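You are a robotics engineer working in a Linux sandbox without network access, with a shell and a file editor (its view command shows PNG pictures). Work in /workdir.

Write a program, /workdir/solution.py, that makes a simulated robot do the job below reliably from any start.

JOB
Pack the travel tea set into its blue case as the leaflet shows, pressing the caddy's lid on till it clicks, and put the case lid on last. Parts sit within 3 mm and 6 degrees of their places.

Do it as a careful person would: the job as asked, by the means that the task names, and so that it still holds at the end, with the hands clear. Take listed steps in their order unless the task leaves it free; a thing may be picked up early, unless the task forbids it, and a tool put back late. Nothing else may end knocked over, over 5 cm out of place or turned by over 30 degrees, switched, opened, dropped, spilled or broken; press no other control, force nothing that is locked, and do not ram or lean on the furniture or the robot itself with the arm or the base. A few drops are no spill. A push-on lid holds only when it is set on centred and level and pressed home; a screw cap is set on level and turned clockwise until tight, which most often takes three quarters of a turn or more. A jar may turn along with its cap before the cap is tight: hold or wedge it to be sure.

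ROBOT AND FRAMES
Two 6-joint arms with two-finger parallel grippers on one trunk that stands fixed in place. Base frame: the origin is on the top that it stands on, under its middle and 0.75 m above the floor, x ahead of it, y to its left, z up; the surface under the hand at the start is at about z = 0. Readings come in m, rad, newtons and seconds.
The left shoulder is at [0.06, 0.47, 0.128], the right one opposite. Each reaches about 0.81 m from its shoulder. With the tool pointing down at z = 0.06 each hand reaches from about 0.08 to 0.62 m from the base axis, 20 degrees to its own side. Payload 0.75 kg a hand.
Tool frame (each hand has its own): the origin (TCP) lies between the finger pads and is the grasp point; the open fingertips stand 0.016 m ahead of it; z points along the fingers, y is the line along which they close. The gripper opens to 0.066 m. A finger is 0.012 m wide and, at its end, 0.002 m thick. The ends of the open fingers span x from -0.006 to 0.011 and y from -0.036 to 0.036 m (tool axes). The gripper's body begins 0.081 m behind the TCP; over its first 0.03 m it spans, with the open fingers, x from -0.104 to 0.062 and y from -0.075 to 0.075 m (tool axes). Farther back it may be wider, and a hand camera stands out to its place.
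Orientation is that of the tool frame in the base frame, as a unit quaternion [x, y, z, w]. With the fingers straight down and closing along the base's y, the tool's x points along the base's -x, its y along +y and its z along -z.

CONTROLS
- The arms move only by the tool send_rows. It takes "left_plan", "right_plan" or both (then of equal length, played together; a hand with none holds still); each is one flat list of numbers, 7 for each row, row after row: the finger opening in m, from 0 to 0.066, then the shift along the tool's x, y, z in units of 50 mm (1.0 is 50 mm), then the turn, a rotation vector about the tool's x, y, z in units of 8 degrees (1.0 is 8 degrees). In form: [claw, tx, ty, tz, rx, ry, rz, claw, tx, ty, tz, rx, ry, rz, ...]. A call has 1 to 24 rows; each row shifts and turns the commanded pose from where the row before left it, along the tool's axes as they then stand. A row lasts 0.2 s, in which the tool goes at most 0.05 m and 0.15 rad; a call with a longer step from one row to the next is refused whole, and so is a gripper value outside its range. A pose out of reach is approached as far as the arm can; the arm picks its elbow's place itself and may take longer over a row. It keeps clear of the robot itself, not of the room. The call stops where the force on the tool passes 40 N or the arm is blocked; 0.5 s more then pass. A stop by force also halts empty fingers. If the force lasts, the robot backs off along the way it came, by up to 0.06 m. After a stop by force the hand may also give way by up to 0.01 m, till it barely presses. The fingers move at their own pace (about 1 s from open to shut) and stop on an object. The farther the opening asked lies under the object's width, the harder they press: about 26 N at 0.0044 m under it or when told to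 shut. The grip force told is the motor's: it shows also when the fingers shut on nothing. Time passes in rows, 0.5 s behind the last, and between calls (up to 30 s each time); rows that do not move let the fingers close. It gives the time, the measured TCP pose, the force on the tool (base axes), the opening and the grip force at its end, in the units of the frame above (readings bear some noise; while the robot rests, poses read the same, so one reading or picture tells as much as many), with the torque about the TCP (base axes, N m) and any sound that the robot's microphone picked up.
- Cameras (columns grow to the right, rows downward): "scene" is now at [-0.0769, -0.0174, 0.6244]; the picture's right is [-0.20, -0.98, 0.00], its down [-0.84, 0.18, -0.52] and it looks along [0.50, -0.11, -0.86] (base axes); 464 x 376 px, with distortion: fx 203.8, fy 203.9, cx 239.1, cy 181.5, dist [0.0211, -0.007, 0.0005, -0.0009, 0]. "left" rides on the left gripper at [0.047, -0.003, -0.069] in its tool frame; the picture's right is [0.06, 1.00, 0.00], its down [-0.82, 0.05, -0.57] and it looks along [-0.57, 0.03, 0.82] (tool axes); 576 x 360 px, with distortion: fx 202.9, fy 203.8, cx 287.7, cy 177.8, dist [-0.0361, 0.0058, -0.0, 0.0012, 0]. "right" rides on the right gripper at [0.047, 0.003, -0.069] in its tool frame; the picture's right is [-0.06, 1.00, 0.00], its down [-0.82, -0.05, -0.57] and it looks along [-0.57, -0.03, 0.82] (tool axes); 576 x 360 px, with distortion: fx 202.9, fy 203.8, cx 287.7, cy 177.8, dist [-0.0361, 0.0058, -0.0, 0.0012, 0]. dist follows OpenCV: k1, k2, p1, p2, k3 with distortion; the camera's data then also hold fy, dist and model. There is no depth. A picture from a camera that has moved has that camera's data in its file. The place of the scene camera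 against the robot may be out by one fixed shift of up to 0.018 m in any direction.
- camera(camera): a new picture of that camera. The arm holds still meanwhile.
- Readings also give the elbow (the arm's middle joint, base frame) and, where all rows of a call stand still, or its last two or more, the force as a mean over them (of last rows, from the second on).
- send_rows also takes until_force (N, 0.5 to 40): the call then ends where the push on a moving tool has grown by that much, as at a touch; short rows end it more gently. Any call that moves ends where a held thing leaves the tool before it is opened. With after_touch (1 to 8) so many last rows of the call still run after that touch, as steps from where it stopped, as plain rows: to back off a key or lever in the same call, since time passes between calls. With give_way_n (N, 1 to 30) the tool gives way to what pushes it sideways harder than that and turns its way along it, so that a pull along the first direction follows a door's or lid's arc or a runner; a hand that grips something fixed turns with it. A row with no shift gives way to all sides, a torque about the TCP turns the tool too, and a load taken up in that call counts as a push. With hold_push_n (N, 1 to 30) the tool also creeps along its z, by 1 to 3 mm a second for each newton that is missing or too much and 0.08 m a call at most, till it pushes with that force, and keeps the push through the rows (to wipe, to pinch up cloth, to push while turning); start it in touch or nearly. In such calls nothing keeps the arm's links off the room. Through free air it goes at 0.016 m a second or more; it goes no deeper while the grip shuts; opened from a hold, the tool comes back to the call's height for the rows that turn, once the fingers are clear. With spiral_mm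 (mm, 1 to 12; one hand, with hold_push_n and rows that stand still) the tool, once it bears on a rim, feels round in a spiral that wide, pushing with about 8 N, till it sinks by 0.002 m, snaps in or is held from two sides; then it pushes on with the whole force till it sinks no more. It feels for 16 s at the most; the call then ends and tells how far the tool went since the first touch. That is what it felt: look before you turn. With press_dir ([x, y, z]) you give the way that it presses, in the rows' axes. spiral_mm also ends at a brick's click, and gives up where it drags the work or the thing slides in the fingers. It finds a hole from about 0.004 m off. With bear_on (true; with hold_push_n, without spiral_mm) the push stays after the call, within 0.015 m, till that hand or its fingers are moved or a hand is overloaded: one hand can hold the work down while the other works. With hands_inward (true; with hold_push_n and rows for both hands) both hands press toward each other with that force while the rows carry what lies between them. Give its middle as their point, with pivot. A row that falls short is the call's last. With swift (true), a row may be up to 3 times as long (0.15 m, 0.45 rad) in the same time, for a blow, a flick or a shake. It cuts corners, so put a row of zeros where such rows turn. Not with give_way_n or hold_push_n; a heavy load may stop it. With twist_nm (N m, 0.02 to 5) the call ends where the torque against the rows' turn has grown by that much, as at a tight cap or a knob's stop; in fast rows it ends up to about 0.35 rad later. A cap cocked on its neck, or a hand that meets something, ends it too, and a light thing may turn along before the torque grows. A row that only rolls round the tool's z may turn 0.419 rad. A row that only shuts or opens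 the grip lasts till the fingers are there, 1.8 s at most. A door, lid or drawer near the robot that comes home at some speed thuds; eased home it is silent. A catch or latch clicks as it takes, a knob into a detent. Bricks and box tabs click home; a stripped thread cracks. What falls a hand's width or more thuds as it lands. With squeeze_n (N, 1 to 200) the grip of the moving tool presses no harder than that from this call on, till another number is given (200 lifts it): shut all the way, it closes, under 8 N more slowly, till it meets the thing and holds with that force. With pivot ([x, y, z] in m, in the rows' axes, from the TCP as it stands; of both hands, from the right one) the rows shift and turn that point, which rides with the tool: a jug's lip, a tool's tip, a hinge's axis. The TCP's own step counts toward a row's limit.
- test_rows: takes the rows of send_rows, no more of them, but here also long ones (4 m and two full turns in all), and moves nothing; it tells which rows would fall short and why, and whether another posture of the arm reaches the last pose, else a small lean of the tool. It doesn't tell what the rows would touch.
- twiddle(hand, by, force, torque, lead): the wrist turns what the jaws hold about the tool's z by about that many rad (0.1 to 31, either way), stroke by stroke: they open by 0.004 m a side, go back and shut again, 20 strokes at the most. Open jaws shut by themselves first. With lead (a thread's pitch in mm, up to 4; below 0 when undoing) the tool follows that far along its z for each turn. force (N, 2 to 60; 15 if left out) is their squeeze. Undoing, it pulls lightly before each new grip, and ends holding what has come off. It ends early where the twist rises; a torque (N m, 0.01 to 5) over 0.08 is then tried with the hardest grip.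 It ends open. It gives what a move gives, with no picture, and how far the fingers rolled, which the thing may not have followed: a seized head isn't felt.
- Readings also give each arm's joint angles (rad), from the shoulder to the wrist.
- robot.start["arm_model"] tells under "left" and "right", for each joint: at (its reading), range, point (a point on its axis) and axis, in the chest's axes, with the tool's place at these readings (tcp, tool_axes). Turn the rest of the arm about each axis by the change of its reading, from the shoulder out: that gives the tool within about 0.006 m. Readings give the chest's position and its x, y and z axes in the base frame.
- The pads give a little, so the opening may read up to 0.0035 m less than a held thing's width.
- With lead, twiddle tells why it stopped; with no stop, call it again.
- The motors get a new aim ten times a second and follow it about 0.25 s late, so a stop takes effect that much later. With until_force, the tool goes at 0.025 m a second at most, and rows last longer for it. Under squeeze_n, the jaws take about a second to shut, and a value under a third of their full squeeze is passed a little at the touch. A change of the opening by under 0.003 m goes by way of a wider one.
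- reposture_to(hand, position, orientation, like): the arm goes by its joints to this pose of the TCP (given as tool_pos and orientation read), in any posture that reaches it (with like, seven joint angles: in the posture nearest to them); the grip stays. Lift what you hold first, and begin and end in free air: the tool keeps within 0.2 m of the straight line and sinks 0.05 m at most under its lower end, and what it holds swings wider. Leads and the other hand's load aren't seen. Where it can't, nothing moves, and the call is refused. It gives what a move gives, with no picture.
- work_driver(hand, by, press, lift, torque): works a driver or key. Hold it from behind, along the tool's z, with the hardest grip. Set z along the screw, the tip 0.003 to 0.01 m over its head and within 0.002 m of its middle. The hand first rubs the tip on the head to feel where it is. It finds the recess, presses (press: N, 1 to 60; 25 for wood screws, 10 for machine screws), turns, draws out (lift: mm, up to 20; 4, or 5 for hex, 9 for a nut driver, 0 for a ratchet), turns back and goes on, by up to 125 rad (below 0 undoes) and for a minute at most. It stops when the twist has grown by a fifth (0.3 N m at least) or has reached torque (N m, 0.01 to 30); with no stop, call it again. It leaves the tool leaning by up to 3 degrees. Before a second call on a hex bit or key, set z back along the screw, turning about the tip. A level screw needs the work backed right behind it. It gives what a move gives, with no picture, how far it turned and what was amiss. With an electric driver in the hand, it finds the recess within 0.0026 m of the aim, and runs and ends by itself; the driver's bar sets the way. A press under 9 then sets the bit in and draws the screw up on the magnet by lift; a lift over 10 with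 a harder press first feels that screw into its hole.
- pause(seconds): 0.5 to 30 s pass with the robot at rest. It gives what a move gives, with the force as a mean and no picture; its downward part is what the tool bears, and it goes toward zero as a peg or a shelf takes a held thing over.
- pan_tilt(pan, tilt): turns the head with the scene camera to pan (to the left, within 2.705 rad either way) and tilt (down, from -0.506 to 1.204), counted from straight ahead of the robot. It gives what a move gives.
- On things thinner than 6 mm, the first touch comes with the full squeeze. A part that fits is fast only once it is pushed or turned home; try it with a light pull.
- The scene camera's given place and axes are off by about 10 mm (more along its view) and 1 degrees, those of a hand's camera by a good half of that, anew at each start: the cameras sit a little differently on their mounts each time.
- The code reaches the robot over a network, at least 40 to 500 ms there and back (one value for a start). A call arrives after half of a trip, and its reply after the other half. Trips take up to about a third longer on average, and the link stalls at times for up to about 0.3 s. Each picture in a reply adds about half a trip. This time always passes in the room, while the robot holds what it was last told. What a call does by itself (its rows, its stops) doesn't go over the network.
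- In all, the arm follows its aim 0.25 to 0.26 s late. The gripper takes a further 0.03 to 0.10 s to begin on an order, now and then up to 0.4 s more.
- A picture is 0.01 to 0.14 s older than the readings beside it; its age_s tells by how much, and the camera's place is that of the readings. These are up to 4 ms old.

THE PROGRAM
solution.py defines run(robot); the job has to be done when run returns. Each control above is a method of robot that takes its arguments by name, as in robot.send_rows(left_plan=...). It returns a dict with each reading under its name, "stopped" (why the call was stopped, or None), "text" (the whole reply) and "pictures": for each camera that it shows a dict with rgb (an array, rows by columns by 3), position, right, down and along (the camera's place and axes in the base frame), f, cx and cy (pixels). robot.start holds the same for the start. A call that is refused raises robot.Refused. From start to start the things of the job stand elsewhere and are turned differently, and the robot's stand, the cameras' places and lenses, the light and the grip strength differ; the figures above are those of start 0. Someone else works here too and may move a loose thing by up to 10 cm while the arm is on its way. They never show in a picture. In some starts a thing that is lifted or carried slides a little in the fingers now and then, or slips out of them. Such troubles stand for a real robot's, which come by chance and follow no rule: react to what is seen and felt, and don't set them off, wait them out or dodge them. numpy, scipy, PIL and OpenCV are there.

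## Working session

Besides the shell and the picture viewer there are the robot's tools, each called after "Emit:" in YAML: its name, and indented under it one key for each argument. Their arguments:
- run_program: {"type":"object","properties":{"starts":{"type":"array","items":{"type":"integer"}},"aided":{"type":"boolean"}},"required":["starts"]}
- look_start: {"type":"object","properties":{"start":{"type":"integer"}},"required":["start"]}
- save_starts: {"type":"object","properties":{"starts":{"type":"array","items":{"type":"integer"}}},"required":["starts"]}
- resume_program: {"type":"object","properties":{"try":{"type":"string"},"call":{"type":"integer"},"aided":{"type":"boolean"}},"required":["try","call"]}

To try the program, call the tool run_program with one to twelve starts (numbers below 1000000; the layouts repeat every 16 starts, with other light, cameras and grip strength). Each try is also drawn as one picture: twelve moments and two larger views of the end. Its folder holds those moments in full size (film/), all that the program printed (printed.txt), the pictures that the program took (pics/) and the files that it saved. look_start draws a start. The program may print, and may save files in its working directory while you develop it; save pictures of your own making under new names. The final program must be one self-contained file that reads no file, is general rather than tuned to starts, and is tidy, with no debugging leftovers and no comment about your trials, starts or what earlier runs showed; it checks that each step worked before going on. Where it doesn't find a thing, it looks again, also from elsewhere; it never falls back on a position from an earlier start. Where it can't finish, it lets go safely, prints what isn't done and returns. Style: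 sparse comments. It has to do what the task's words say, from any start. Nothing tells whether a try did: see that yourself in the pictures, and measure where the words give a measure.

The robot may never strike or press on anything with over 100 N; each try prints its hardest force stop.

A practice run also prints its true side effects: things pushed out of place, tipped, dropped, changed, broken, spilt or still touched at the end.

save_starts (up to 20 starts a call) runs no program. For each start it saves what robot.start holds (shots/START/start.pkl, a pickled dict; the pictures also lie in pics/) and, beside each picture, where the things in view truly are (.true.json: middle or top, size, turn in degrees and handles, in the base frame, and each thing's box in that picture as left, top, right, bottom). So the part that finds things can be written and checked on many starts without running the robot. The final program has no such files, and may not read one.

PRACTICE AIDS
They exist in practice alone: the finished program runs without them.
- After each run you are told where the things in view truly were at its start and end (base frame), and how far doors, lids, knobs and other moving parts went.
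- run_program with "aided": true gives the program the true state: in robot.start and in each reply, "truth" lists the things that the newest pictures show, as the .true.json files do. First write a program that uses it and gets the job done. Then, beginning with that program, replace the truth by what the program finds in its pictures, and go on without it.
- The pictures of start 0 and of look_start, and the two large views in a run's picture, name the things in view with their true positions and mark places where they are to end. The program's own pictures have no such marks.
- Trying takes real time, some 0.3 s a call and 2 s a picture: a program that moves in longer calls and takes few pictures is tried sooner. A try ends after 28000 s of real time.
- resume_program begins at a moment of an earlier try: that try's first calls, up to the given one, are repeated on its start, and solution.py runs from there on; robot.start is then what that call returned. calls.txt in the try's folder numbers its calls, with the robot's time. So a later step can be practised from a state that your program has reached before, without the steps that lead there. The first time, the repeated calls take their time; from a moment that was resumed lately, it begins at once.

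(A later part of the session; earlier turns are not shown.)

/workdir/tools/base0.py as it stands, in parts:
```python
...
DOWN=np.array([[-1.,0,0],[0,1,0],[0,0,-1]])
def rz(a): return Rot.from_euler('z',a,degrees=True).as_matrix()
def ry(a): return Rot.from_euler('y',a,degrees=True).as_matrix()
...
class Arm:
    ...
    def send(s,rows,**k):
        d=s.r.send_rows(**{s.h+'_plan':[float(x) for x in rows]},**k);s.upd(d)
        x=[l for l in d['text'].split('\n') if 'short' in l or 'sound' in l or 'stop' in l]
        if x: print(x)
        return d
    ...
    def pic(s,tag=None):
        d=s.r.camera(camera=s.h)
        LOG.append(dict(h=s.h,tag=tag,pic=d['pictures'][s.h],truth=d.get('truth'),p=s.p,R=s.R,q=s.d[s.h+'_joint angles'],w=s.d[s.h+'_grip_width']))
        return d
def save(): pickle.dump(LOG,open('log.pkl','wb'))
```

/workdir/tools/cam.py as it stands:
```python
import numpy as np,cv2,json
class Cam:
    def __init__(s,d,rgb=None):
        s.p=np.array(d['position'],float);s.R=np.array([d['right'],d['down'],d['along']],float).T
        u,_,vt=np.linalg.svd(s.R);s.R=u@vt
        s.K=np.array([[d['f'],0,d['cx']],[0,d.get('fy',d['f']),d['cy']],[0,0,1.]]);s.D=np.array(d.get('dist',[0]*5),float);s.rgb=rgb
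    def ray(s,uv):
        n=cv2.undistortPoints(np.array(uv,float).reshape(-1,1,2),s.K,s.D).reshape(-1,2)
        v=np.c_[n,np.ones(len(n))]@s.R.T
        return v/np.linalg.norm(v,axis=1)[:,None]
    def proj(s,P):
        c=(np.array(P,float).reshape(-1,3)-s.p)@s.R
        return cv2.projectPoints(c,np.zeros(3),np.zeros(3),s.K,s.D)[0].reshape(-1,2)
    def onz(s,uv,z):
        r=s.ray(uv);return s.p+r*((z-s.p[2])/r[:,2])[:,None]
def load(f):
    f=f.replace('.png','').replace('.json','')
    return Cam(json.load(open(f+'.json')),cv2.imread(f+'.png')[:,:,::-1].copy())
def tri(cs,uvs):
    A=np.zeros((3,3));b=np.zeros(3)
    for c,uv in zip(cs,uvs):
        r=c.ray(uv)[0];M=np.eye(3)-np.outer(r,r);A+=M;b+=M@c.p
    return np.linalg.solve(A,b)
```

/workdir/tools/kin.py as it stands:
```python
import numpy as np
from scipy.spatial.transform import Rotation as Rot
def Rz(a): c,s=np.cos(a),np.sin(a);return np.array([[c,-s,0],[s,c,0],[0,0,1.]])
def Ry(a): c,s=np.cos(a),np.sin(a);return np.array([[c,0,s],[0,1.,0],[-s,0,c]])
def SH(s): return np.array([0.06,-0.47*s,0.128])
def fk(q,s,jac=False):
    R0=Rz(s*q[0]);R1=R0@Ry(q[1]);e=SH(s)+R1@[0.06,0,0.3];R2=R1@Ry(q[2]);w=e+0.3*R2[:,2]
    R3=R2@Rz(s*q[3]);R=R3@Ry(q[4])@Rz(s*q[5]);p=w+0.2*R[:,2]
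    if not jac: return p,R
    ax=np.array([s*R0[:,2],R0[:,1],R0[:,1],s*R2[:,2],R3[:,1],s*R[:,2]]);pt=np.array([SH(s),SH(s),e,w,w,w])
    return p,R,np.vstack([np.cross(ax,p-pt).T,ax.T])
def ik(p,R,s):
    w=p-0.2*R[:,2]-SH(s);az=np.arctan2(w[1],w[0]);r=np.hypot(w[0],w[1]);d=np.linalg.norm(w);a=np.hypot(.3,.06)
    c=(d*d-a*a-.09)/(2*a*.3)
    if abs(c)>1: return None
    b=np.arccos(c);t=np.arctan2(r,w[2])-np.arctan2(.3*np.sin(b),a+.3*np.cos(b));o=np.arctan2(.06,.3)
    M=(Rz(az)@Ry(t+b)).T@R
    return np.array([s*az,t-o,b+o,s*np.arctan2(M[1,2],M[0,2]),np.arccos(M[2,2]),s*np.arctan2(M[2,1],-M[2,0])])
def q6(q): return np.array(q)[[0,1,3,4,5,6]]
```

View /workdir/v/a.png

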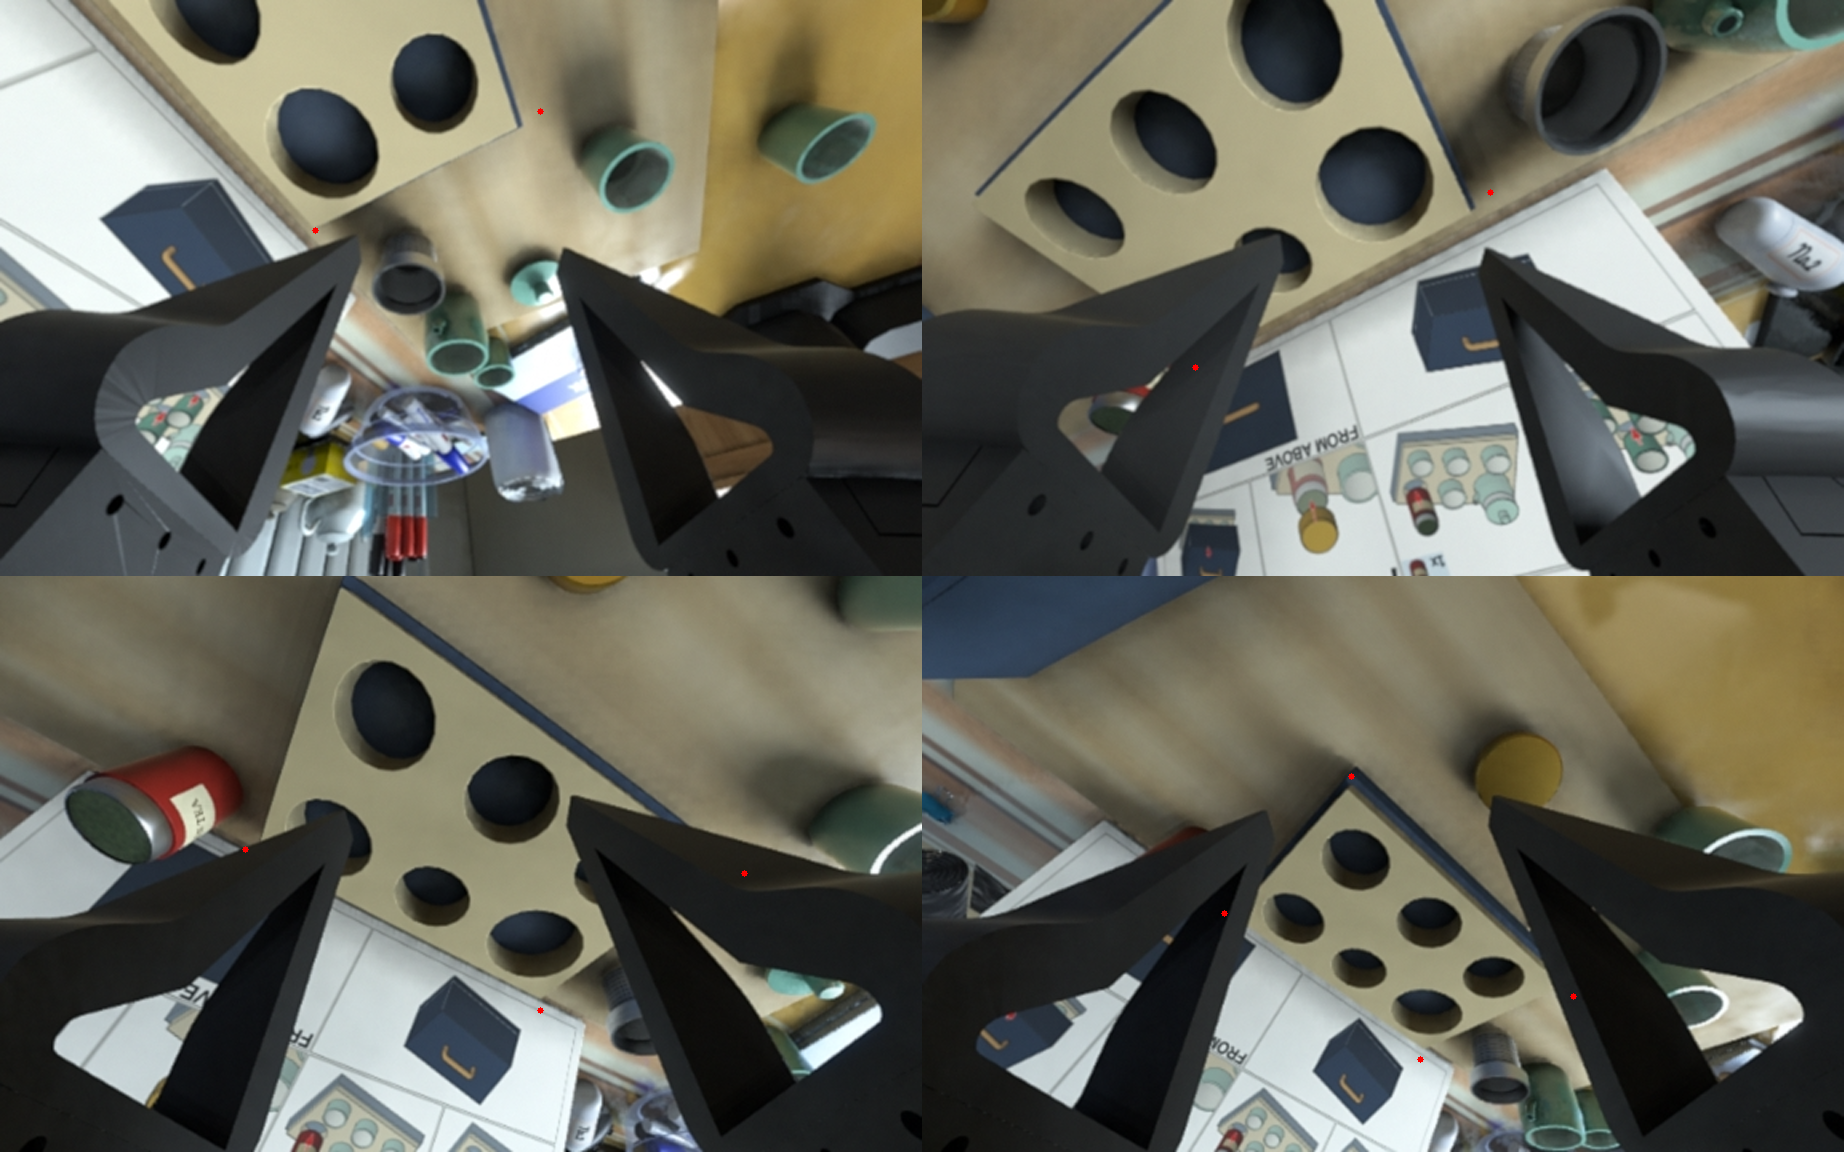

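```bash
cd /workdir; cat > tools/bacase.py <<'E'
import sys,pickle;sys.path.insert(0,'tools')
from cam import *
from scipy.optimize import least_squares
from scipy.spatial.transform import Rotation as Rot
from scipy import ndimage as ndi
np.set_printoptions(suppress=True,precision=2,linewidth=200)
def proj(c,R,p,P):
    v=(P-p)@R;z=np.maximum(v[:,2],1e-3);x=v[:,0]/z;y=v[:,1]/z;r=np.minimum(x*x+y*y,4);k1,k2,p1,p2,_=c.D
    f=1+k1*r+k2*r*r
    return np.c_[c.K[0,0]*(x*f+2*p1*x*y+p2*(r+2*x*x))+c.K[0,2],c.K[1,1]*(y*f+p1*(r+2*y*y)+2*p2*x*y)+c.K[1,2]]
def fmask(L):
    g=np.array([d['pic']['rgb'].max(2) for d in L]);m=(np.percentile(g,70,axis=0)<75).astype(np.uint8)
    m[:120]=0
    return cv2.dilate(cv2.morphologyEx(m,cv2.MORPH_CLOSE,np.ones((9,9))),np.ones((9,9)))>0
th=np.arange(48)*2*np.pi/48;U=np.c_[np.cos(th),np.sin(th),0*th];TU=np.c_[-np.sin(th),np.cos(th),0*th]
def model(g,cp):
    # g: 6x(x,y,r), floor z, insert half x, half y, base top z
    P=[];T=[];V=[]
    for k in range(6):
        x,y,r=g[3*k:3*k+3];c=np.array([x,y,0.])
        P.append(c+r*U);T.append(TU);V.append(np.ones(48,bool))
        f=c+r*U+[0,0,g[18]];t=(f+(cp-f)*(-f[:,2:]/(cp[2]-f[:,2:])))-c
        P.append(f);T.append(TU);V.append(np.linalg.norm(t,axis=1)<r-0.002)
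    s=np.linspace(-.93,.93,24)[:,None]
    for ax in (0,1):
        for sg in (1,-1):
            e=np.eye(3)[ax]*sg;t=np.eye(3)[1-ax];hi=g[19:21];hb=np.array([0.074,0.108])
            P.append(e*hi[ax]+t*s*hi[1-ax]);T.append(np.tile(t,(24,1)));V.append(np.ones(24,bool)&(cp@e<hi[ax]-.02))
            f=e*hb[ax]+t*s*hb[1-ax]+[0,0,-0.028];P.append(f);T.append(np.tile(t,(24,1)));V.append(np.ones(24,bool)&(cp@e>hb[ax]+0.01))
            f=e*hi[ax]+t*s*hi[1-ax]+[0,0,g[21]];P.append(f);T.append(np.tile(t,(24,1)));V.append(np.ones(24,bool)&(cp@e>hb[ax]+0.03))
    return np.vstack(P),np.vstack(T),np.concatenate(V)
def search(img,uv,n,w,mask):
    s=np.arange(-w-1,w+1.01,0.5);X=(uv[:,None]+n[:,None]*s[None,:,None]).astype(np.float32)
    pr=cv2.remap(img,X[...,0],X[...,1],cv2.INTER_CUBIC,borderMode=cv2.BORDER_REPLICATE)
    g=np.linalg.norm(pr[:,2:]-pr[:,:-2],axis=2);s=s[1:-1]
    k=np.argmax((g*np.exp(-0.5*(s/w)**2))[:,1:-1],1)+1;i=np.arange(len(uv))
    a,b,c=g[i,k-1],g[i,k],g[i,k+1];d=s[k]+0.25*(a-c)/np.minimum(a-2*b+c,-1e-6)
    x,y=uv.T;ok=(x>3)&(x<572)&(y>3)&(y<356);ok[ok]=~mask[y[ok].astype(int),x[ok].astype(int)]
    return d,ok&(b>=a)&(b>=c)&(b>6)
def pose(c,x): return c.R@Rot.from_rotvec(x[3:]).as_matrix(),c.p+x[:3]
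def meas(c,x,g,w,mask):
    R,p=pose(c,x);P,T,V=model(g,p);uv=proj(c,R,p,P);t=proj(c,R,p,P+T*1e-4)-uv;t/=np.linalg.norm(t,axis=1)[:,None]+1e-12
    n=np.c_[-t[:,1],t[:,0]];d,ok=search(c.f,uv,n,w,mask);ok&=V
    return ok,(uv+n*d[:,None])[ok],n[ok]
def res(c,x,g,m):
    R,p=pose(c,x);P=model(g,p)[0][m[0]];return ((proj(c,R,p,P)-m[1])*m[2]).sum(1)
def init(c,g,mask):
    r=c.rgb.astype(float);dark=((r.max(2)<70)&(r[...,2]>=r[...,0])&~mask).astype(np.float32)-0.5*((r[...,0]>r[...,2]*1.2)&~mask)
    dark=cv2.GaussianBlur(dark.astype(np.float32),(0,0),1.5)
    pts=[];w=[]
    for k in range(6):
        x,y,rr=g[3*k:3*k+3];sh=-(np.array([x,y,0])-c.p)/(0-c.p[2])*g[18]*0.5;sh[2]=0
        pts+=[np.array([x,y,0])+U[::4]*rr*.5+sh,np.array([x,y,0])+U[::4]*rr*1.2];w+=[1]*12+[-1]*12
    pts=np.vstack(pts);w=np.array(w);best=(-1e9,)
    for a in np.radians(np.arange(-8,9,1.5)):
        for b in np.radians(np.arange(-8,9,1.5)):
            for cc in np.radians([-4,0,4]):
                x=np.r_[0,0,0,a,b,cc];uv=proj(c,*pose(c,x),pts).astype(np.float32)
                sc=cv2.remap(dark,uv[None,:,0],uv[None,:,1],cv2.INTER_LINEAR)[0]@w
                if sc>best[0]: best=(sc,x)
    return best[1]
def fitpose(c,x,g,mask,ws=(10,8,6,4,3,2,2)):
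    for w in ws:
        m=meas(c,x,g,w,mask)
        x=least_squares(lambda x:np.r_[res(c,x,g,m),x[:3]*20],x,loss='cauchy',f_scale=w/4,max_nfev=8).x
    return x,m
def loadall(f,org):
    L=pickle.load(open(f,'rb'));masks={h:fmask([d for d in L if d['h']==h]) for h in('left','right')}
    C=[]
    for d in L:
        c=Cam(d['pic'],d['pic']['rgb']);c.p=c.p-org;c.f=cv2.GaussianBlur(c.rgb.astype(np.float32),(0,0),0.6);c.mask=masks[d['h']];c.d=d;C.append(c)
    return C
if __name__=='__main__':
    C=loadall('runs/005_start0/log.pkl',[0.35,-0.04,0.037])
    g=np.array([.033,.064,.03, .033,-.003,.024, .033,-.062,.024, -.036,.064,.024,-.036,0,.024,-.036,-.064,.024,-.02,.071,.105,-.01])
    for c in C: c.x,c.m=fitpose(c,init(c,g,c.mask),g,c.mask)
    for it,w in enumerate((5,4,3,2,2,1.5)):
        for c in C: c.x,c.m=fitpose(c,c.x,g,c.mask,(w,w));c.r=res(c,c.x,g,c.m)
        G=[c for c in C if len(c.r)>200 and np.median(abs(c.r))<(2 if it<2 else 0.5)]
        for _ in range(3):
            H=np.eye(22)*1e2;b=np.zeros(22)
            for c in G:
                r=res(c,c.x,g,c.m);W=1/(1+(r/(w/5))**2)
                Jx=np.array([(res(c,c.x+e*1e-6,g,c.m)-r)/1e-6 for e in np.eye(6)]).T;Jg=np.array([(res(c,c.x,g+e*1e-6,c.m)-r)/1e-6 for e in np.eye(22)]).T
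                A=np.linalg.inv(Jx.T*W@Jx);B=Jx.T*W@Jg;H+=Jg.T*W@Jg-B.T@A@B;b+=Jg.T*W@r-B.T@A@(Jx.T*W@r);c.t=(A,B,Jx.T*W@r)
            dg=-np.linalg.solve(H,b);g=g+dg
            for c in G: c.x=c.x-c.t[0]@(c.t[2]+c.t[1]@dg)
        print(len(G),np.mean([np.median(abs(c.r)) for c in G]).round(3),g*1000)
    np.save('tools/caseg.npy',g)
    for c in G:
        R,p=pose(c,c.x);Rt=c.d['R'];E=R@c.R.T;tcp=p+E@(c.d['p']-[0.35,-0.04,0.037]-c.p)
        print(c.d['h'][0],len(c.r),np.median(abs(c.r)).round(2),'rot base',np.degrees(Rot.from_matrix(E).as_rotvec()),'tool',np.degrees(Rt.T@Rot.from_matrix(E).as_rotvec()),'tcp',(tcp-c.d['p']+[0.35,-0.04,0.037])*1000,np.array(c.d['q'])[[0,1,3,4,5,6]])
E
time python3 tools/bacase.py
```

```text
37 1.098 [ 30.84  66.13  29.27  35.15  -4.08  21.73  34.07 -66.94  22.42 -37.21  66.19  21.88 -37.02  -1.06  22.36 -36.74 -67.33  22.33 -18.68  69.65 103.59  -6.65]
38 0.415 [ 30.93  66.49  29.34  35.99  -4.74  21.83  35.03 -69.82  23.23 -37.24  66.48  21.88 -37.18  -2.65  21.89 -37.13 -69.88  21.9  -19.17  69.56 103.84  -1.78]
38 0.121 [ 31.06  66.5   29.36  36.1   -4.83  21.86  35.06 -70.07  23.35 -37.17  66.5   21.91 -37.15  -2.76  21.92 -37.14 -70.06  21.92 -19.28  69.64 103.86  -0.81]
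37 0.105 [ 31.09  66.49  29.37  36.12  -4.82  21.86  35.07 -70.09  23.35 -37.15  66.5   21.91 -37.14  -2.79  21.92 -37.14 -70.08  21.92 -19.3   69.64 103.87  -0.7 ]
37 0.105 [ 31.09  66.5   29.37  36.12  -4.83  21.86  35.06 -70.09  23.35 -37.15  66.51  21.92 -37.14  -2.79  21.92 -37.15 -70.08  21.92 -19.3   69.65 103.88  -0.7 ]
36 0.097 [ 31.09  66.51  29.38  36.13  -4.81  21.86  35.07 -70.09  23.35 -37.16  66.51  21.92 -37.14  -2.78  21.92 -37.14 -70.08  21.93 -19.32  69.65 103.87  -0.66]
l 335 0.1 rot base [-0.56  1.77  2.  ] tool [-1.08  1.33 -2.13] tcp [-5.38 -4.64 10.12] [ 1.07  0.7   0.79 -0.01  1.58  2.03]
l 330 0.1 rot base [-0.75  1.55  1.9 ] tool [-0.33  1.67 -1.92] tcp [-6.51 -3.22 10.99] [0.99 0.72 0.78 0.06 1.64 1.71]
l 277 0.09 rot base [-0.83  1.78  2.28] tool [ 1.13  1.72 -2.2 ] tcp [-9.21  3.31 12.34] [0.98 0.31 1.36 0.1  1.52 0.94]
l 292 0.1 rot base [-0.96  1.98  2.29] tool [ 1.45  1.41 -2.45] tcp [-9.21  6.25 10.14] [0.97 0.59 1.08 0.09 1.4  0.69]
l 341 0.1 rot base [-0.65  1.72  2.38] tool [ 1.87  0.96 -2.15] tcp [-7.72  9.29  9.99] [ 1.17  0.63  1.03 -0.07  1.6   0.36]
l 258 0.1 rot base [-1.05  1.77  2.41] tool [ 1.6   1.32 -2.4 ] tcp [-9.41  6.46  9.6 ] [ 1.    0.54  1.18 -0.02  1.43  0.64]
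l 302 0.11 rot base [-1.23  1.79  2.3 ] tool [ 1.61  1.29 -2.4 ] tcp [-10.05   6.31   8.85] [ 0.95  0.43  1.22 -0.05  1.45  0.61]
l 305 0.1 rot base [-0.96  1.55  1.79] tool [ 1.52  1.07 -1.75] tcp [-8.82  6.85 11.73] [0.99 0.62 0.79 0.13 1.74 0.73]
l 280 0.11 rot base [-1.01  1.53  1.85] tool [ 1.61  1.21 -1.65] tcp [-8.36  5.76 11.56] [1.01 0.67 0.79 0.08 1.78 0.75]
l 323 0.1 rot base [-0.51  1.75  1.85] tool [ 0.63  1.63 -1.93] tcp [-9.1   3.68 11.22] [1.16 0.73 0.73 0.1  1.64 1.19]
l 323 0.09 rot base [-0.77  1.84  2.37] tool [ 1.23  1.31 -2.52] tcp [-9.66  6.92  9.15] [1.1  0.55 1.14 0.02 1.38 0.75]
l 341 0.13 rot base [-0.6   1.91  2.71] tool [ 1.69  0.92 -2.76] tcp [-8.14 10.15  9.49] [1.14 0.42 1.39 0.01 1.3  0.38]
l 364 0.1 rot base [-1.08  1.89  1.84] tool [ 2.02  0.54 -1.94] tcp [-7.29 10.38  9.91] [0.96 0.65 0.79 0.04 1.67 0.2 ]
l 376 0.09 rot base [-0.78  1.86  1.84] tool [ 0.67  1.63 -2.09] tcp [-10.88   4.72   8.27] [ 1.17  0.65  0.81 -0.06  1.55  1.11]
l 279 0.12 rot base [-1.05  1.95  2.06] tool [ 2.28  0.13 -1.99] tcp [-4.99 10.96 11.75] [ 0.85  0.53  1.02  0.1   1.64 -0.07]
l 239 0.11 rot base [-0.9   1.39  2.  ] tool [-0.05  1.8  -1.87] tcp [-9.01 -2.41  8.35] [ 1.01  0.72  0.82 -0.13  1.67  1.47]
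l 347 0.09 rot base [-0.42  1.56  2.39] tool [-0.58  1.52 -2.38] tcp [-8.03 -2.61 10.13] [1.18 0.48 1.26 0.01 1.41 1.82]
r 340 0.08 rot base [ 1.3   0.21 -1.31] tool [-0.93 -0.88  1.35] tcp [-3.13 -0.38  3.97] [0.93 0.3  1.31 0.01 1.49 0.05]
r 345 0.11 rot base [ 0.72 -0.58 -1.24] tool [-0.93 -0.15  1.22] tcp [-1.68  2.75  3.94] [0.91 0.61 0.82 0.02 1.74 1.39]
r 309 0.12 rot base [ 1.13 -0.07 -1.4 ] tool [-0.95 -0.58  1.42] tcp [-3.45  0.66  3.52] [ 1.04  0.52  1.23 -0.07  1.5   0.41]
r 339 0.1 rot base [ 0.51 -0.61 -1.42] tool [-0.82 -0.09  1.41] tcp [-2.32  2.75  3.83] [1.03 0.21 1.49 0.05 1.55 1.56]
r 360 0.09 rot base [ 0.4  -0.52 -1.34] tool [-0.63 -0.03  1.36] tcp [-1.41  2.92  3.97] [ 1.02  0.46  1.17 -0.06  1.45  2.07]
r 296 0.1 rot base [ 0.3  -0.58 -1.39] tool [-0.6  -0.04  1.41] tcp [-1.03  3.07  3.85] [ 0.97  0.43  1.22 -0.07  1.46  2.17]
r 430 0.08 rot base [ 1.08  0.04 -1.43] tool [-0.92 -0.55  1.43] tcp [-3.93  0.74  3.6 ] [ 1.12  0.23  1.58 -0.11  1.47  0.31]
r 382 0.1 rot base [ 0.73 -0.5  -1.41] tool [-0.89 -0.21  1.4 ] tcp [-2.27  2.6   4.13] [0.92 0.33 1.3  0.02 1.49 1.34]
r 387 0.07 rot base [ 1.1   0.09 -1.48] tool [-1.04 -0.55  1.42] tcp [-3.06  0.77  4.22] [1.01 0.26 1.44 0.08 1.42 0.52]
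r 397 0.08 rot base [ 0.81 -0.53 -1.39] tool [-0.98 -0.23  1.36] tcp [-2.3   2.14  3.97] [0.95 0.24 1.42 0.04 1.45 1.33]
r 379 0.09 rot base [ 1.2  -0.14 -1.5 ] tool [-1.11 -0.54  1.48] tcp [-2.97  0.91  4.43] [0.98 0.39 1.19 0.06 1.47 0.77]
r 405 0.09 rot base [ 0.84 -0.37 -1.36] tool [-0.85 -0.17  1.4 ] tcp [-3.11  2.74  3.95] [ 1.12  0.45  1.15 -0.04  1.43  1.53]
r 347 0.09 rot base [ 0.16 -0.52 -1.37] tool [-0.63 -0.03  1.33] tcp [-1.64  3.43  4.06] [1.11 0.37 1.22 0.11 1.6  2.1 ]
r 338 0.09 rot base [ 1.04 -0.14 -1.44] tool [-1.1  -0.44  1.34] tcp [-2.75  1.26  3.77] [0.99 0.31 1.32 0.05 1.62 0.64]
r 386 0.11 rot base [ 0.77 -0.54 -1.29] tool [-0.76 -0.14  1.4 ] tcp [-3.03  2.87  3.37] [ 1.07  0.36  1.39 -0.15  1.3   1.73]
r 393 0.08 rot base [ 0.71 -0.48 -1.48] tool [-0.99 -0.31  1.36] tcp [-2.26  2.31  3.74] [1.07 0.55 0.94 0.13 1.65 1.35]
r 355 0.1 rot base [ 0.4  -0.36 -1.49] tool [-0.61 -0.02  1.46] tcp [-1.48  2.9   4.5 ] [1.03 0.29 1.45 0.01 1.29 1.98]
r 340 0.1 rot base [ 0.68 -0.53 -1.43] tool [-0.88 -0.18  1.41] tcp [-2.34  2.61  3.68] [1.03 0.56 1.06 0.01 1.46 1.6 ]
r 320 0.07 rot base [ 0.91  0.34 -1.54] tool [-0.81 -0.74  1.45] tcp [-3.51 -0.35  3.81] [ 1.11  0.3   1.51  0.01  1.45 -0.09]
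real	0m39.391s
user	0m36.642s
sys	0m0.426s
```

```bash
cd /workdir
cat > tools/errmodel.py <<'E'
import sys;sys.path.insert(0,'tools')
from bacase import *
from kin import *
def poses(f,org):
    g=np.load('tools/caseg.npy');C=loadall(f,org);out=[]
    for c in C:
        c.x,c.m=fitpose(c,init(c,g,c.mask),g,c.mask,(10,8,6,4,3,2,2,1.5));r=res(c,c.x,g,c.m)
        if len(r)>200 and np.median(abs(r))<0.16:
            R,p=pose(c,c.x);d=c.d;out.append(dict(h=d['h'],q=q6(d['q']),R=R,p=p+org,Rr=c.R,pr=c.p+org,tp=d['p'],tR=d['R'],F=d.get('F'),T=d.get('T'),dq=d.get('dq')))
    return out
if __name__=='__main__':
    pickle.dump(poses(sys.argv[1]+'/log.pkl',np.array([0.35,float(sys.argv[2]),0.037])),open(sys.argv[1]+'/poses.pkl','wb'))
E
python3 tools/errmodel.py runs/005_start0 -0.04
cat > tools/errfit.py <<'E'
import sys,pickle;sys.path.insert(0,'tools')
from kin import *
from scipy.optimize import least_squares
np.set_printoptions(suppress=True,precision=2,linewidth=200)
for f in sys.argv[1:]:
  P=pickle.load(open(f+'/poses.pkl','rb'))
  for h,s in(('left',-1),('right',1)):
    E=[d for d in P if d['h']==h]
    Rm=Rot.from_matrix([d['tR'].T@d['Rr'] for d in E]).mean().as_matrix();pm=np.mean([d['tR'].T@(d['pr']-d['tp']) for d in E],0)
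    def r(x,mode):
        o=[]
        for d in E:
            q=ik(d['pr']-d['Rr']@Rm.T@pm,d['Rr']@Rm.T,s)
            p,R,J=fk(q,s,True)
            dq=x[:6].copy()
            if mode>=2: dq+=x[18:24]*(J[:3].T@[0,0,-1])
            p,R=fk(q+dq,s)
            pc=p+R@(pm+x[6:9]);Rc=R@Rot.from_rotvec(x[9:12]).as_matrix()@Rm
            if mode>=1: B=Rot.from_rotvec(x[15:18]).as_matrix();pc=B@(pc-SH(s))+SH(s)+x[12:15];Rc=B@Rc
            o.append(np.r_[(pc-d['p'])*1000,Rot.from_matrix(Rc@d['R'].T).as_rotvec()*200])
        return np.array(o)
    for mode in (0,1,2):
        x=least_squares(lambda x:np.r_[r(x,mode).ravel(),x[:6]/.05,x[6:9]/.005,x[9:12]/.01,x[12:15]/.005,x[15:18]/.02,x[18:]/.1],np.zeros(24)).x
        print(h,len(E),mode,'res mm/(0.3deg)',r(x,mode).std(0),'dq',np.degrees(x[:6]),'cam',x[6:9]*1000,np.degrees(x[9:12]),*(('base',x[12:15]*1000,np.degrees(x[15:18])) if mode else ()),np.degrees(x[18:]) if mode>1 else '')
  print(pm,Rm)
E
python3 tools/errfit.py runs/005_start0
```

```text
left 19 0 res mm/(0.3deg) [0.64 0.34 0.38 0.22 0.32 0.15] dq [-0.89 -0.33  0.19  1.92  0.57  1.19] cam [10.21  0.58 -7.51] [ 0.27 -0.19 -0.06] 
left 19 1 res mm/(0.3deg) [0.3  0.34 0.29 0.25 0.28 0.15] dq [-0.43  0.5  -0.18  1.97  0.55  1.57] cam [10.18  0.19 -6.92] [ 0.24 -0.16 -0.07] base [2.48 3.44 1.6 ] [-0.4  -0.31  0.07] 
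left 19 2 res mm/(0.3deg) [0.3  0.31 0.28 0.26 0.26 0.15] dq [-0.42  0.34 -0.27  1.96  0.59  1.58] cam [10.18  0.19 -6.42] [ 0.23 -0.16 -0.07] base [2.7  3.26 1.58] [-0.48 -0.34  0.07] [-0.    0.3   0.4   1.74  0.66  0.  ]
right 19 0 res mm/(0.3deg) [0.33 0.29 0.27 0.21 0.18 0.15] dq [ 0.03 -0.2   0.17  0.35 -0.27  1.34] cam [ 2.54  0.42 -2.71] [-0.54 -0.47  0.05] 
right 19 1 res mm/(0.3deg) [0.25 0.21 0.18 0.17 0.18 0.14] dq [-0.13  0.57 -0.07  0.4  -0.41  1.16] cam [ 2.56  0.44 -2.56] [-0.52 -0.45  0.04] base [-1.94 -0.73  1.71] [ 0.33 -0.27 -0.02] 
right 19 2 res mm/(0.3deg) [0.24 0.2  0.18 0.14 0.17 0.14] dq [-0.14  0.49  0.17  0.41 -0.39  1.15] cam [ 2.53  0.4  -2.85] [-0.51 -0.47  0.04] base [-2.   -0.6   1.29] [ 0.34 -0.27 -0.02] [ 0.    0.15 -0.81  0.14 -0.87  0.  ]
[ 0.05  0.   -0.07] [[-0.06 -0.82 -0.57]
 [ 1.   -0.05 -0.03]
 [-0.   -0.57  0.82]]
```

```bash
cd /workdir
cat >> tools/base0.py <<'E'
MOT=[]
def cinit(a): a.cp=a.p.copy();a.cR=a.R.copy();a.s=1 if a.h=='right' else -1;return a
def cgo(a,p,R,still=0,tag='',v=0.03,nmin=1,**k):
    p=np.array(p,float)
    if np.linalg.norm(p-0.2*R[:,2]-a.sh)>0.597: print('unreachable',p);return False
    rv=Rot.from_matrix(R@a.cR.T).as_rotvec()
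    n=max(nmin,int(max(np.linalg.norm(p-a.cp)/v,np.linalg.norm(rv)/0.13))+1)
    rows=[];p0=a.cp;R0=a.cR
    for i in range(1,n+1):
        pi=p0+(p-p0)*i/n;Ri=Rot.from_rotvec(rv*i/n).as_matrix()@R0
        rows+=[a.g,*(a.cR.T@(pi-a.cp)/0.05),*(Rot.from_matrix(a.cR.T@Ri).as_rotvec()/np.radians(8))]
        a.cp,a.cR=pi,Ri
    rows+=[a.g,0,0,0,0,0,0]*still
    for i in range(0,len(rows),168): d=a.send(rows[i:i+168],**k)
    MOT.append(dict(h=a.h,cp=a.cp,cR=a.cR,p=a.p,R=a.R,q=q6(d[a.h+'_joint angles']),F=d[a.h+'_force'],T=d[a.h+'_wrist_torque'],t=d['t'],tag=tag))
    return True
def save2(): pickle.dump(MOT,open('mot.pkl','wb'));save()
E
cat tools/kin.py tools/base0.py > solution.py; cat >> solution.py <<'E'
def run(robot):
    L,R=cinit(Arm(robot,'left')),cinit(Arm(robot,'right'))
    cgo(L,[0.25,0.3,0.25],DOWN)
    cgo(R,[0.35,-0.08,0.10],rz(45)@DOWN)
    q0=ik(R.cp,R.cR,1)
    for j in range(6):
        st=[0.0015,0.004,0.003,0.002,0.002,0.003][j]
        for k in list(range(1,9))+list(range(7,-9,-1))+list(range(-7,5)):
            q=q0.copy();q[j]+=k*st
            cgo(R,*fk(q,1),tag=f'j{j}')
        cgo(R,*fk(q0,1))
    for z in list(np.arange(0.10,0.06,-0.002))+list(np.arange(0.06,0.10,0.002)):
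        cgo(R,[0.35,-0.08,z],rz(45)@DOWN,tag='z')
    for g in (0.066,0.05,0.035,0.02,0.0):
        R.g=g;cgo(R,R.cp,R.cR,still=3);R.pic('fing')
    R.g=0.066
    def views(a,name,c,h,lst):
        for yaw,tilt,back,up in lst:
            Rt=rz(yaw)@ry(-tilt)@DOWN
            if cgo(a,[*a.cp[:2],0.16],a.cR) and cgo(a,np.r_[c,0.16]-rz(yaw)@[back,0,0],Rt) and cgo(a,np.r_[c,h+up]-rz(yaw)@[back,0,0],Rt): a.pic(name)
    views(R,'gold',[0.212,-0.078],0.024,[(45,0,0,0.025),(45,25,0.03,0.01),(100,25,0.03,0.01)])
    views(R,'caddy',[0.413,-0.193],0.071,[(30,0,0,0.025),(10,25,0.045,-0.02),(-10,25,0.045,-0.02)])
    cgo(R,[*R.cp[:2],0.2],R.cR);cgo(R,[0.25,-0.3,0.25],DOWN)
    views(L,'cup',[0.225,0.119],0.049,[(-45,0,0,0.025),(-70,25,0.045,-0.01),(-110,25,0.045,-0.01)])
    views(L,'plid',[0.3,0.205],0.036,[(-45,0,0,0.025),(-20,25,0.04,-0.0),(-60,25,0.04,-0.0)])
    views(L,'pot',[0.385,0.198],0.065,[(-45,0,0,0.025),(0,0,0.02,0.03),(0,20,0.05,0.0)])
    views(L,'str',[0.385,0.125],0.056,[(-45,0,0,0.03),(0,0,0.02,0.03),(0,25,0.05,-0.01),(20,25,0.05,-0.01)])
    cgo(L,[*L.cp[:2],0.2],L.cR)
    save2()
E
```

```text
(no output)
```

Emit:
run_program:
  starts: [0]

```text
start 0: the program ran to its end; ended at 321 s after 355 calls; force stops 0; side effects: none; picture: runs/006_start0/film.png
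truly, at the start (base frame, m): green tea cup middle [0.225, 0.119, 0.029], turned -165.0 degrees; green tea cup middle [0.095, 0.165, 0.02], turned 20.0 degrees; green tea cup middle [0.162, 0.027, 0.029], turned 161.0 degrees; green tea cup middle [0.378, 0.29, 0.02], turned 39.0 degrees; green travel teapot middle [0.385, 0.198, 0.037], turned -90.0 degrees; steel tea strainer middle [0.385, 0.125, 0.033], turned -90.0 degrees; green teapot lid middle [0.3, 0.205, 0.023], turned -90.0 degrees; red tea caddy middle [0.413, -0.193, 0.04], turned 172.0 degrees; blue case lid middle [0.255, -0.351, 0.069], turned 149.0 degrees; gold caddy lid middle [0.212, -0.078, 0.017], turned -132.0 degrees; tea set case middle [0.35, -0.04, 0.023], turned -90.0 degrees; tea set work board middle [0.3, -0.07, 0.005], turned -90.0 degrees; wooden bead middle [0.243, 0.28, 0.021], turned 10.0 degrees; wooden bead middle [0.251, 0.293, 0.021], turned 135.0 degrees; wooden bead middle [0.229, 0.287, 0.021], turned -14.0 degrees; tea set leaflet middle [0.552, -0.06, 0.133], turned -90.0 degrees
truly, at the end (base frame, m): green tea cup middle [0.225, 0.119, 0.029], turned -165.0 degrees; green tea cup middle [0.095, 0.165, 0.02], turned 20.0 degrees; green tea cup middle [0.162, 0.027, 0.029], turned 161.0 degrees; green tea cup middle [0.378, 0.29, 0.02], turned 39.0 degrees; green travel teapot middle [0.385, 0.198, 0.037], turned -90.0 degrees; steel tea strainer middle [0.385, 0.125, 0.033], turned -90.0 degrees; green teapot lid middle [0.3, 0.205, 0.023], turned -90.0 degrees; red tea caddy middle [0.413, -0.193, 0.04], turned 172.0 degrees; blue case lid middle [0.255, -0.351, 0.069], turned 149.0 degrees; gold caddy lid middle [0.212, -0.078, 0.017], turned -132.0 degrees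; tea set case middle [0.35, -0.04, 0.023], turned -90.0 degrees; tea set work board middle [0.3, -0.07, 0.005], turned -90.0 degrees; case lid middle [0.234, 0.331, 0.029], turned to -0.0 degrees (shut 0.0, open 170.0); tea set leaflet middle [0.552, -0.06, 0.133], turned -90.0 degrees; bead case middle [0.234, 0.331, 0.021], turned -117.0 degrees; upper notebook cover middle [0.287, 0.363, 0.014], turned to -0.0 degrees (shut 0.0, open 178.0)
truly, parts that move: case lid turns from 0 (shut) to 170 (open) degrees: -0 at the start, -0 to -0 on the way, -0 at the end; lower notebook cover turns from 0 (shut) to 178 (open) degrees: -0 at the start, -0 to -0 on the way, -0 at the end; upper notebook cover turns from 0 (shut) to 178 (open) degrees: -0 at the start, -0 to -0 on the way, -0 at the end
```

```bash
cd /workdir; cat > tools/anmot4.py <<'E'
import sys,pickle;sys.path.insert(0,'tools')
from kin import *
import cv2
np.set_printoptions(suppress=True,precision=1,linewidth=250)
D=pickle.load(open(sys.argv[1],'rb'))
img=np.full((800,1600,3),255,np.uint8)
cols=[(0,0,255),(0,160,0),(255,0,0),(200,0,200),(0,160,200),(0,0,0)]
for n,tag in enumerate(['j0','j1','j2','j3','j4','j5','z']):
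    E=[d for d in D if d['tag']==tag]
    qc=np.array([ik(d['cp'],d['cR'],1) for d in E]);q=np.array([d['q'] for d in E]);o=np.array([200+400*(n%4),200+400*(n//4)])
    cv2.line(img,(o[0]-190,o[1]),(o[0]+190,o[1]),(200,200,200));cv2.putText(img,tag,tuple(o-180),0,.7,0)
    for k in (-20,-10,10,20): cv2.line(img,(o[0]-190,o[1]+k*6),(o[0]+190,o[1]+k*6),(235,235,235))
    t=np.linspace(-190,190,len(E))
    if tag!='z':
        ref=qc[15]
        cv2.polylines(img,[np.c_[o[0]+t,o[1]-(qc[:,n]-ref[n])*6000].astype(np.int32)],False,(150,150,150))
        for j in range(6): cv2.polylines(img,[np.c_[o[0]+t,o[1]-(q[:,j]-ref[j])*6000].astype(np.int32)],False,cols[j],2 if j==n else 1)
    else:
        for j in range(6): cv2.polylines(img,[np.c_[o[0]+t,o[1]-(q[:,j]-qc[:,j])*6000].astype(np.int32)],False,cols[j],1)
        o[0]+=400
        for j in range(3): cv2.polylines(img,[np.c_[o[0]+t,o[1]-np.array([d['p'][j]-d['cp'][j] for d in E])*20000].astype(np.int32)],False,cols[j],1)
        for k in (-5,0,5): cv2.line(img,(o[0]-190,o[1]+k*20),(o[0]+190,o[1]+k*20),(200,200,200))
cv2.imwrite('v/a.png',img)
E
python3 tools/anmot4.py runs/006_start0/mot.pkl; python3 - <<'E'
import pickle,cv2,numpy as np
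L=pickle.load(open('/workdir/runs/006_start0/log.pkl','rb'))
ims=[cv2.resize(d['pic']['rgb'][20:260,168:408,::-1],None,fx=1.55,fy=1.55,interpolation=cv2.INTER_CUBIC) for d in L if d['tag']!='fing']
print([d['tag'] for d in L])
while len(ims)%5: ims.append(ims[0]*0)
cv2.imwrite('/workdir/v/b.png',np.vstack([np.hstack(ims[i:i+5]) for i in range(0,len(ims),5)]))
E
```

```text
['fing', 'fing', 'fing', 'fing', 'fing', 'gold', 'gold', 'gold', 'caddy', 'caddy', 'caddy', 'cup', 'cup', 'cup', 'plid', 'plid', 'plid', 'pot', 'pot', 'pot', 'str', 'str', 'str', 'str']
```

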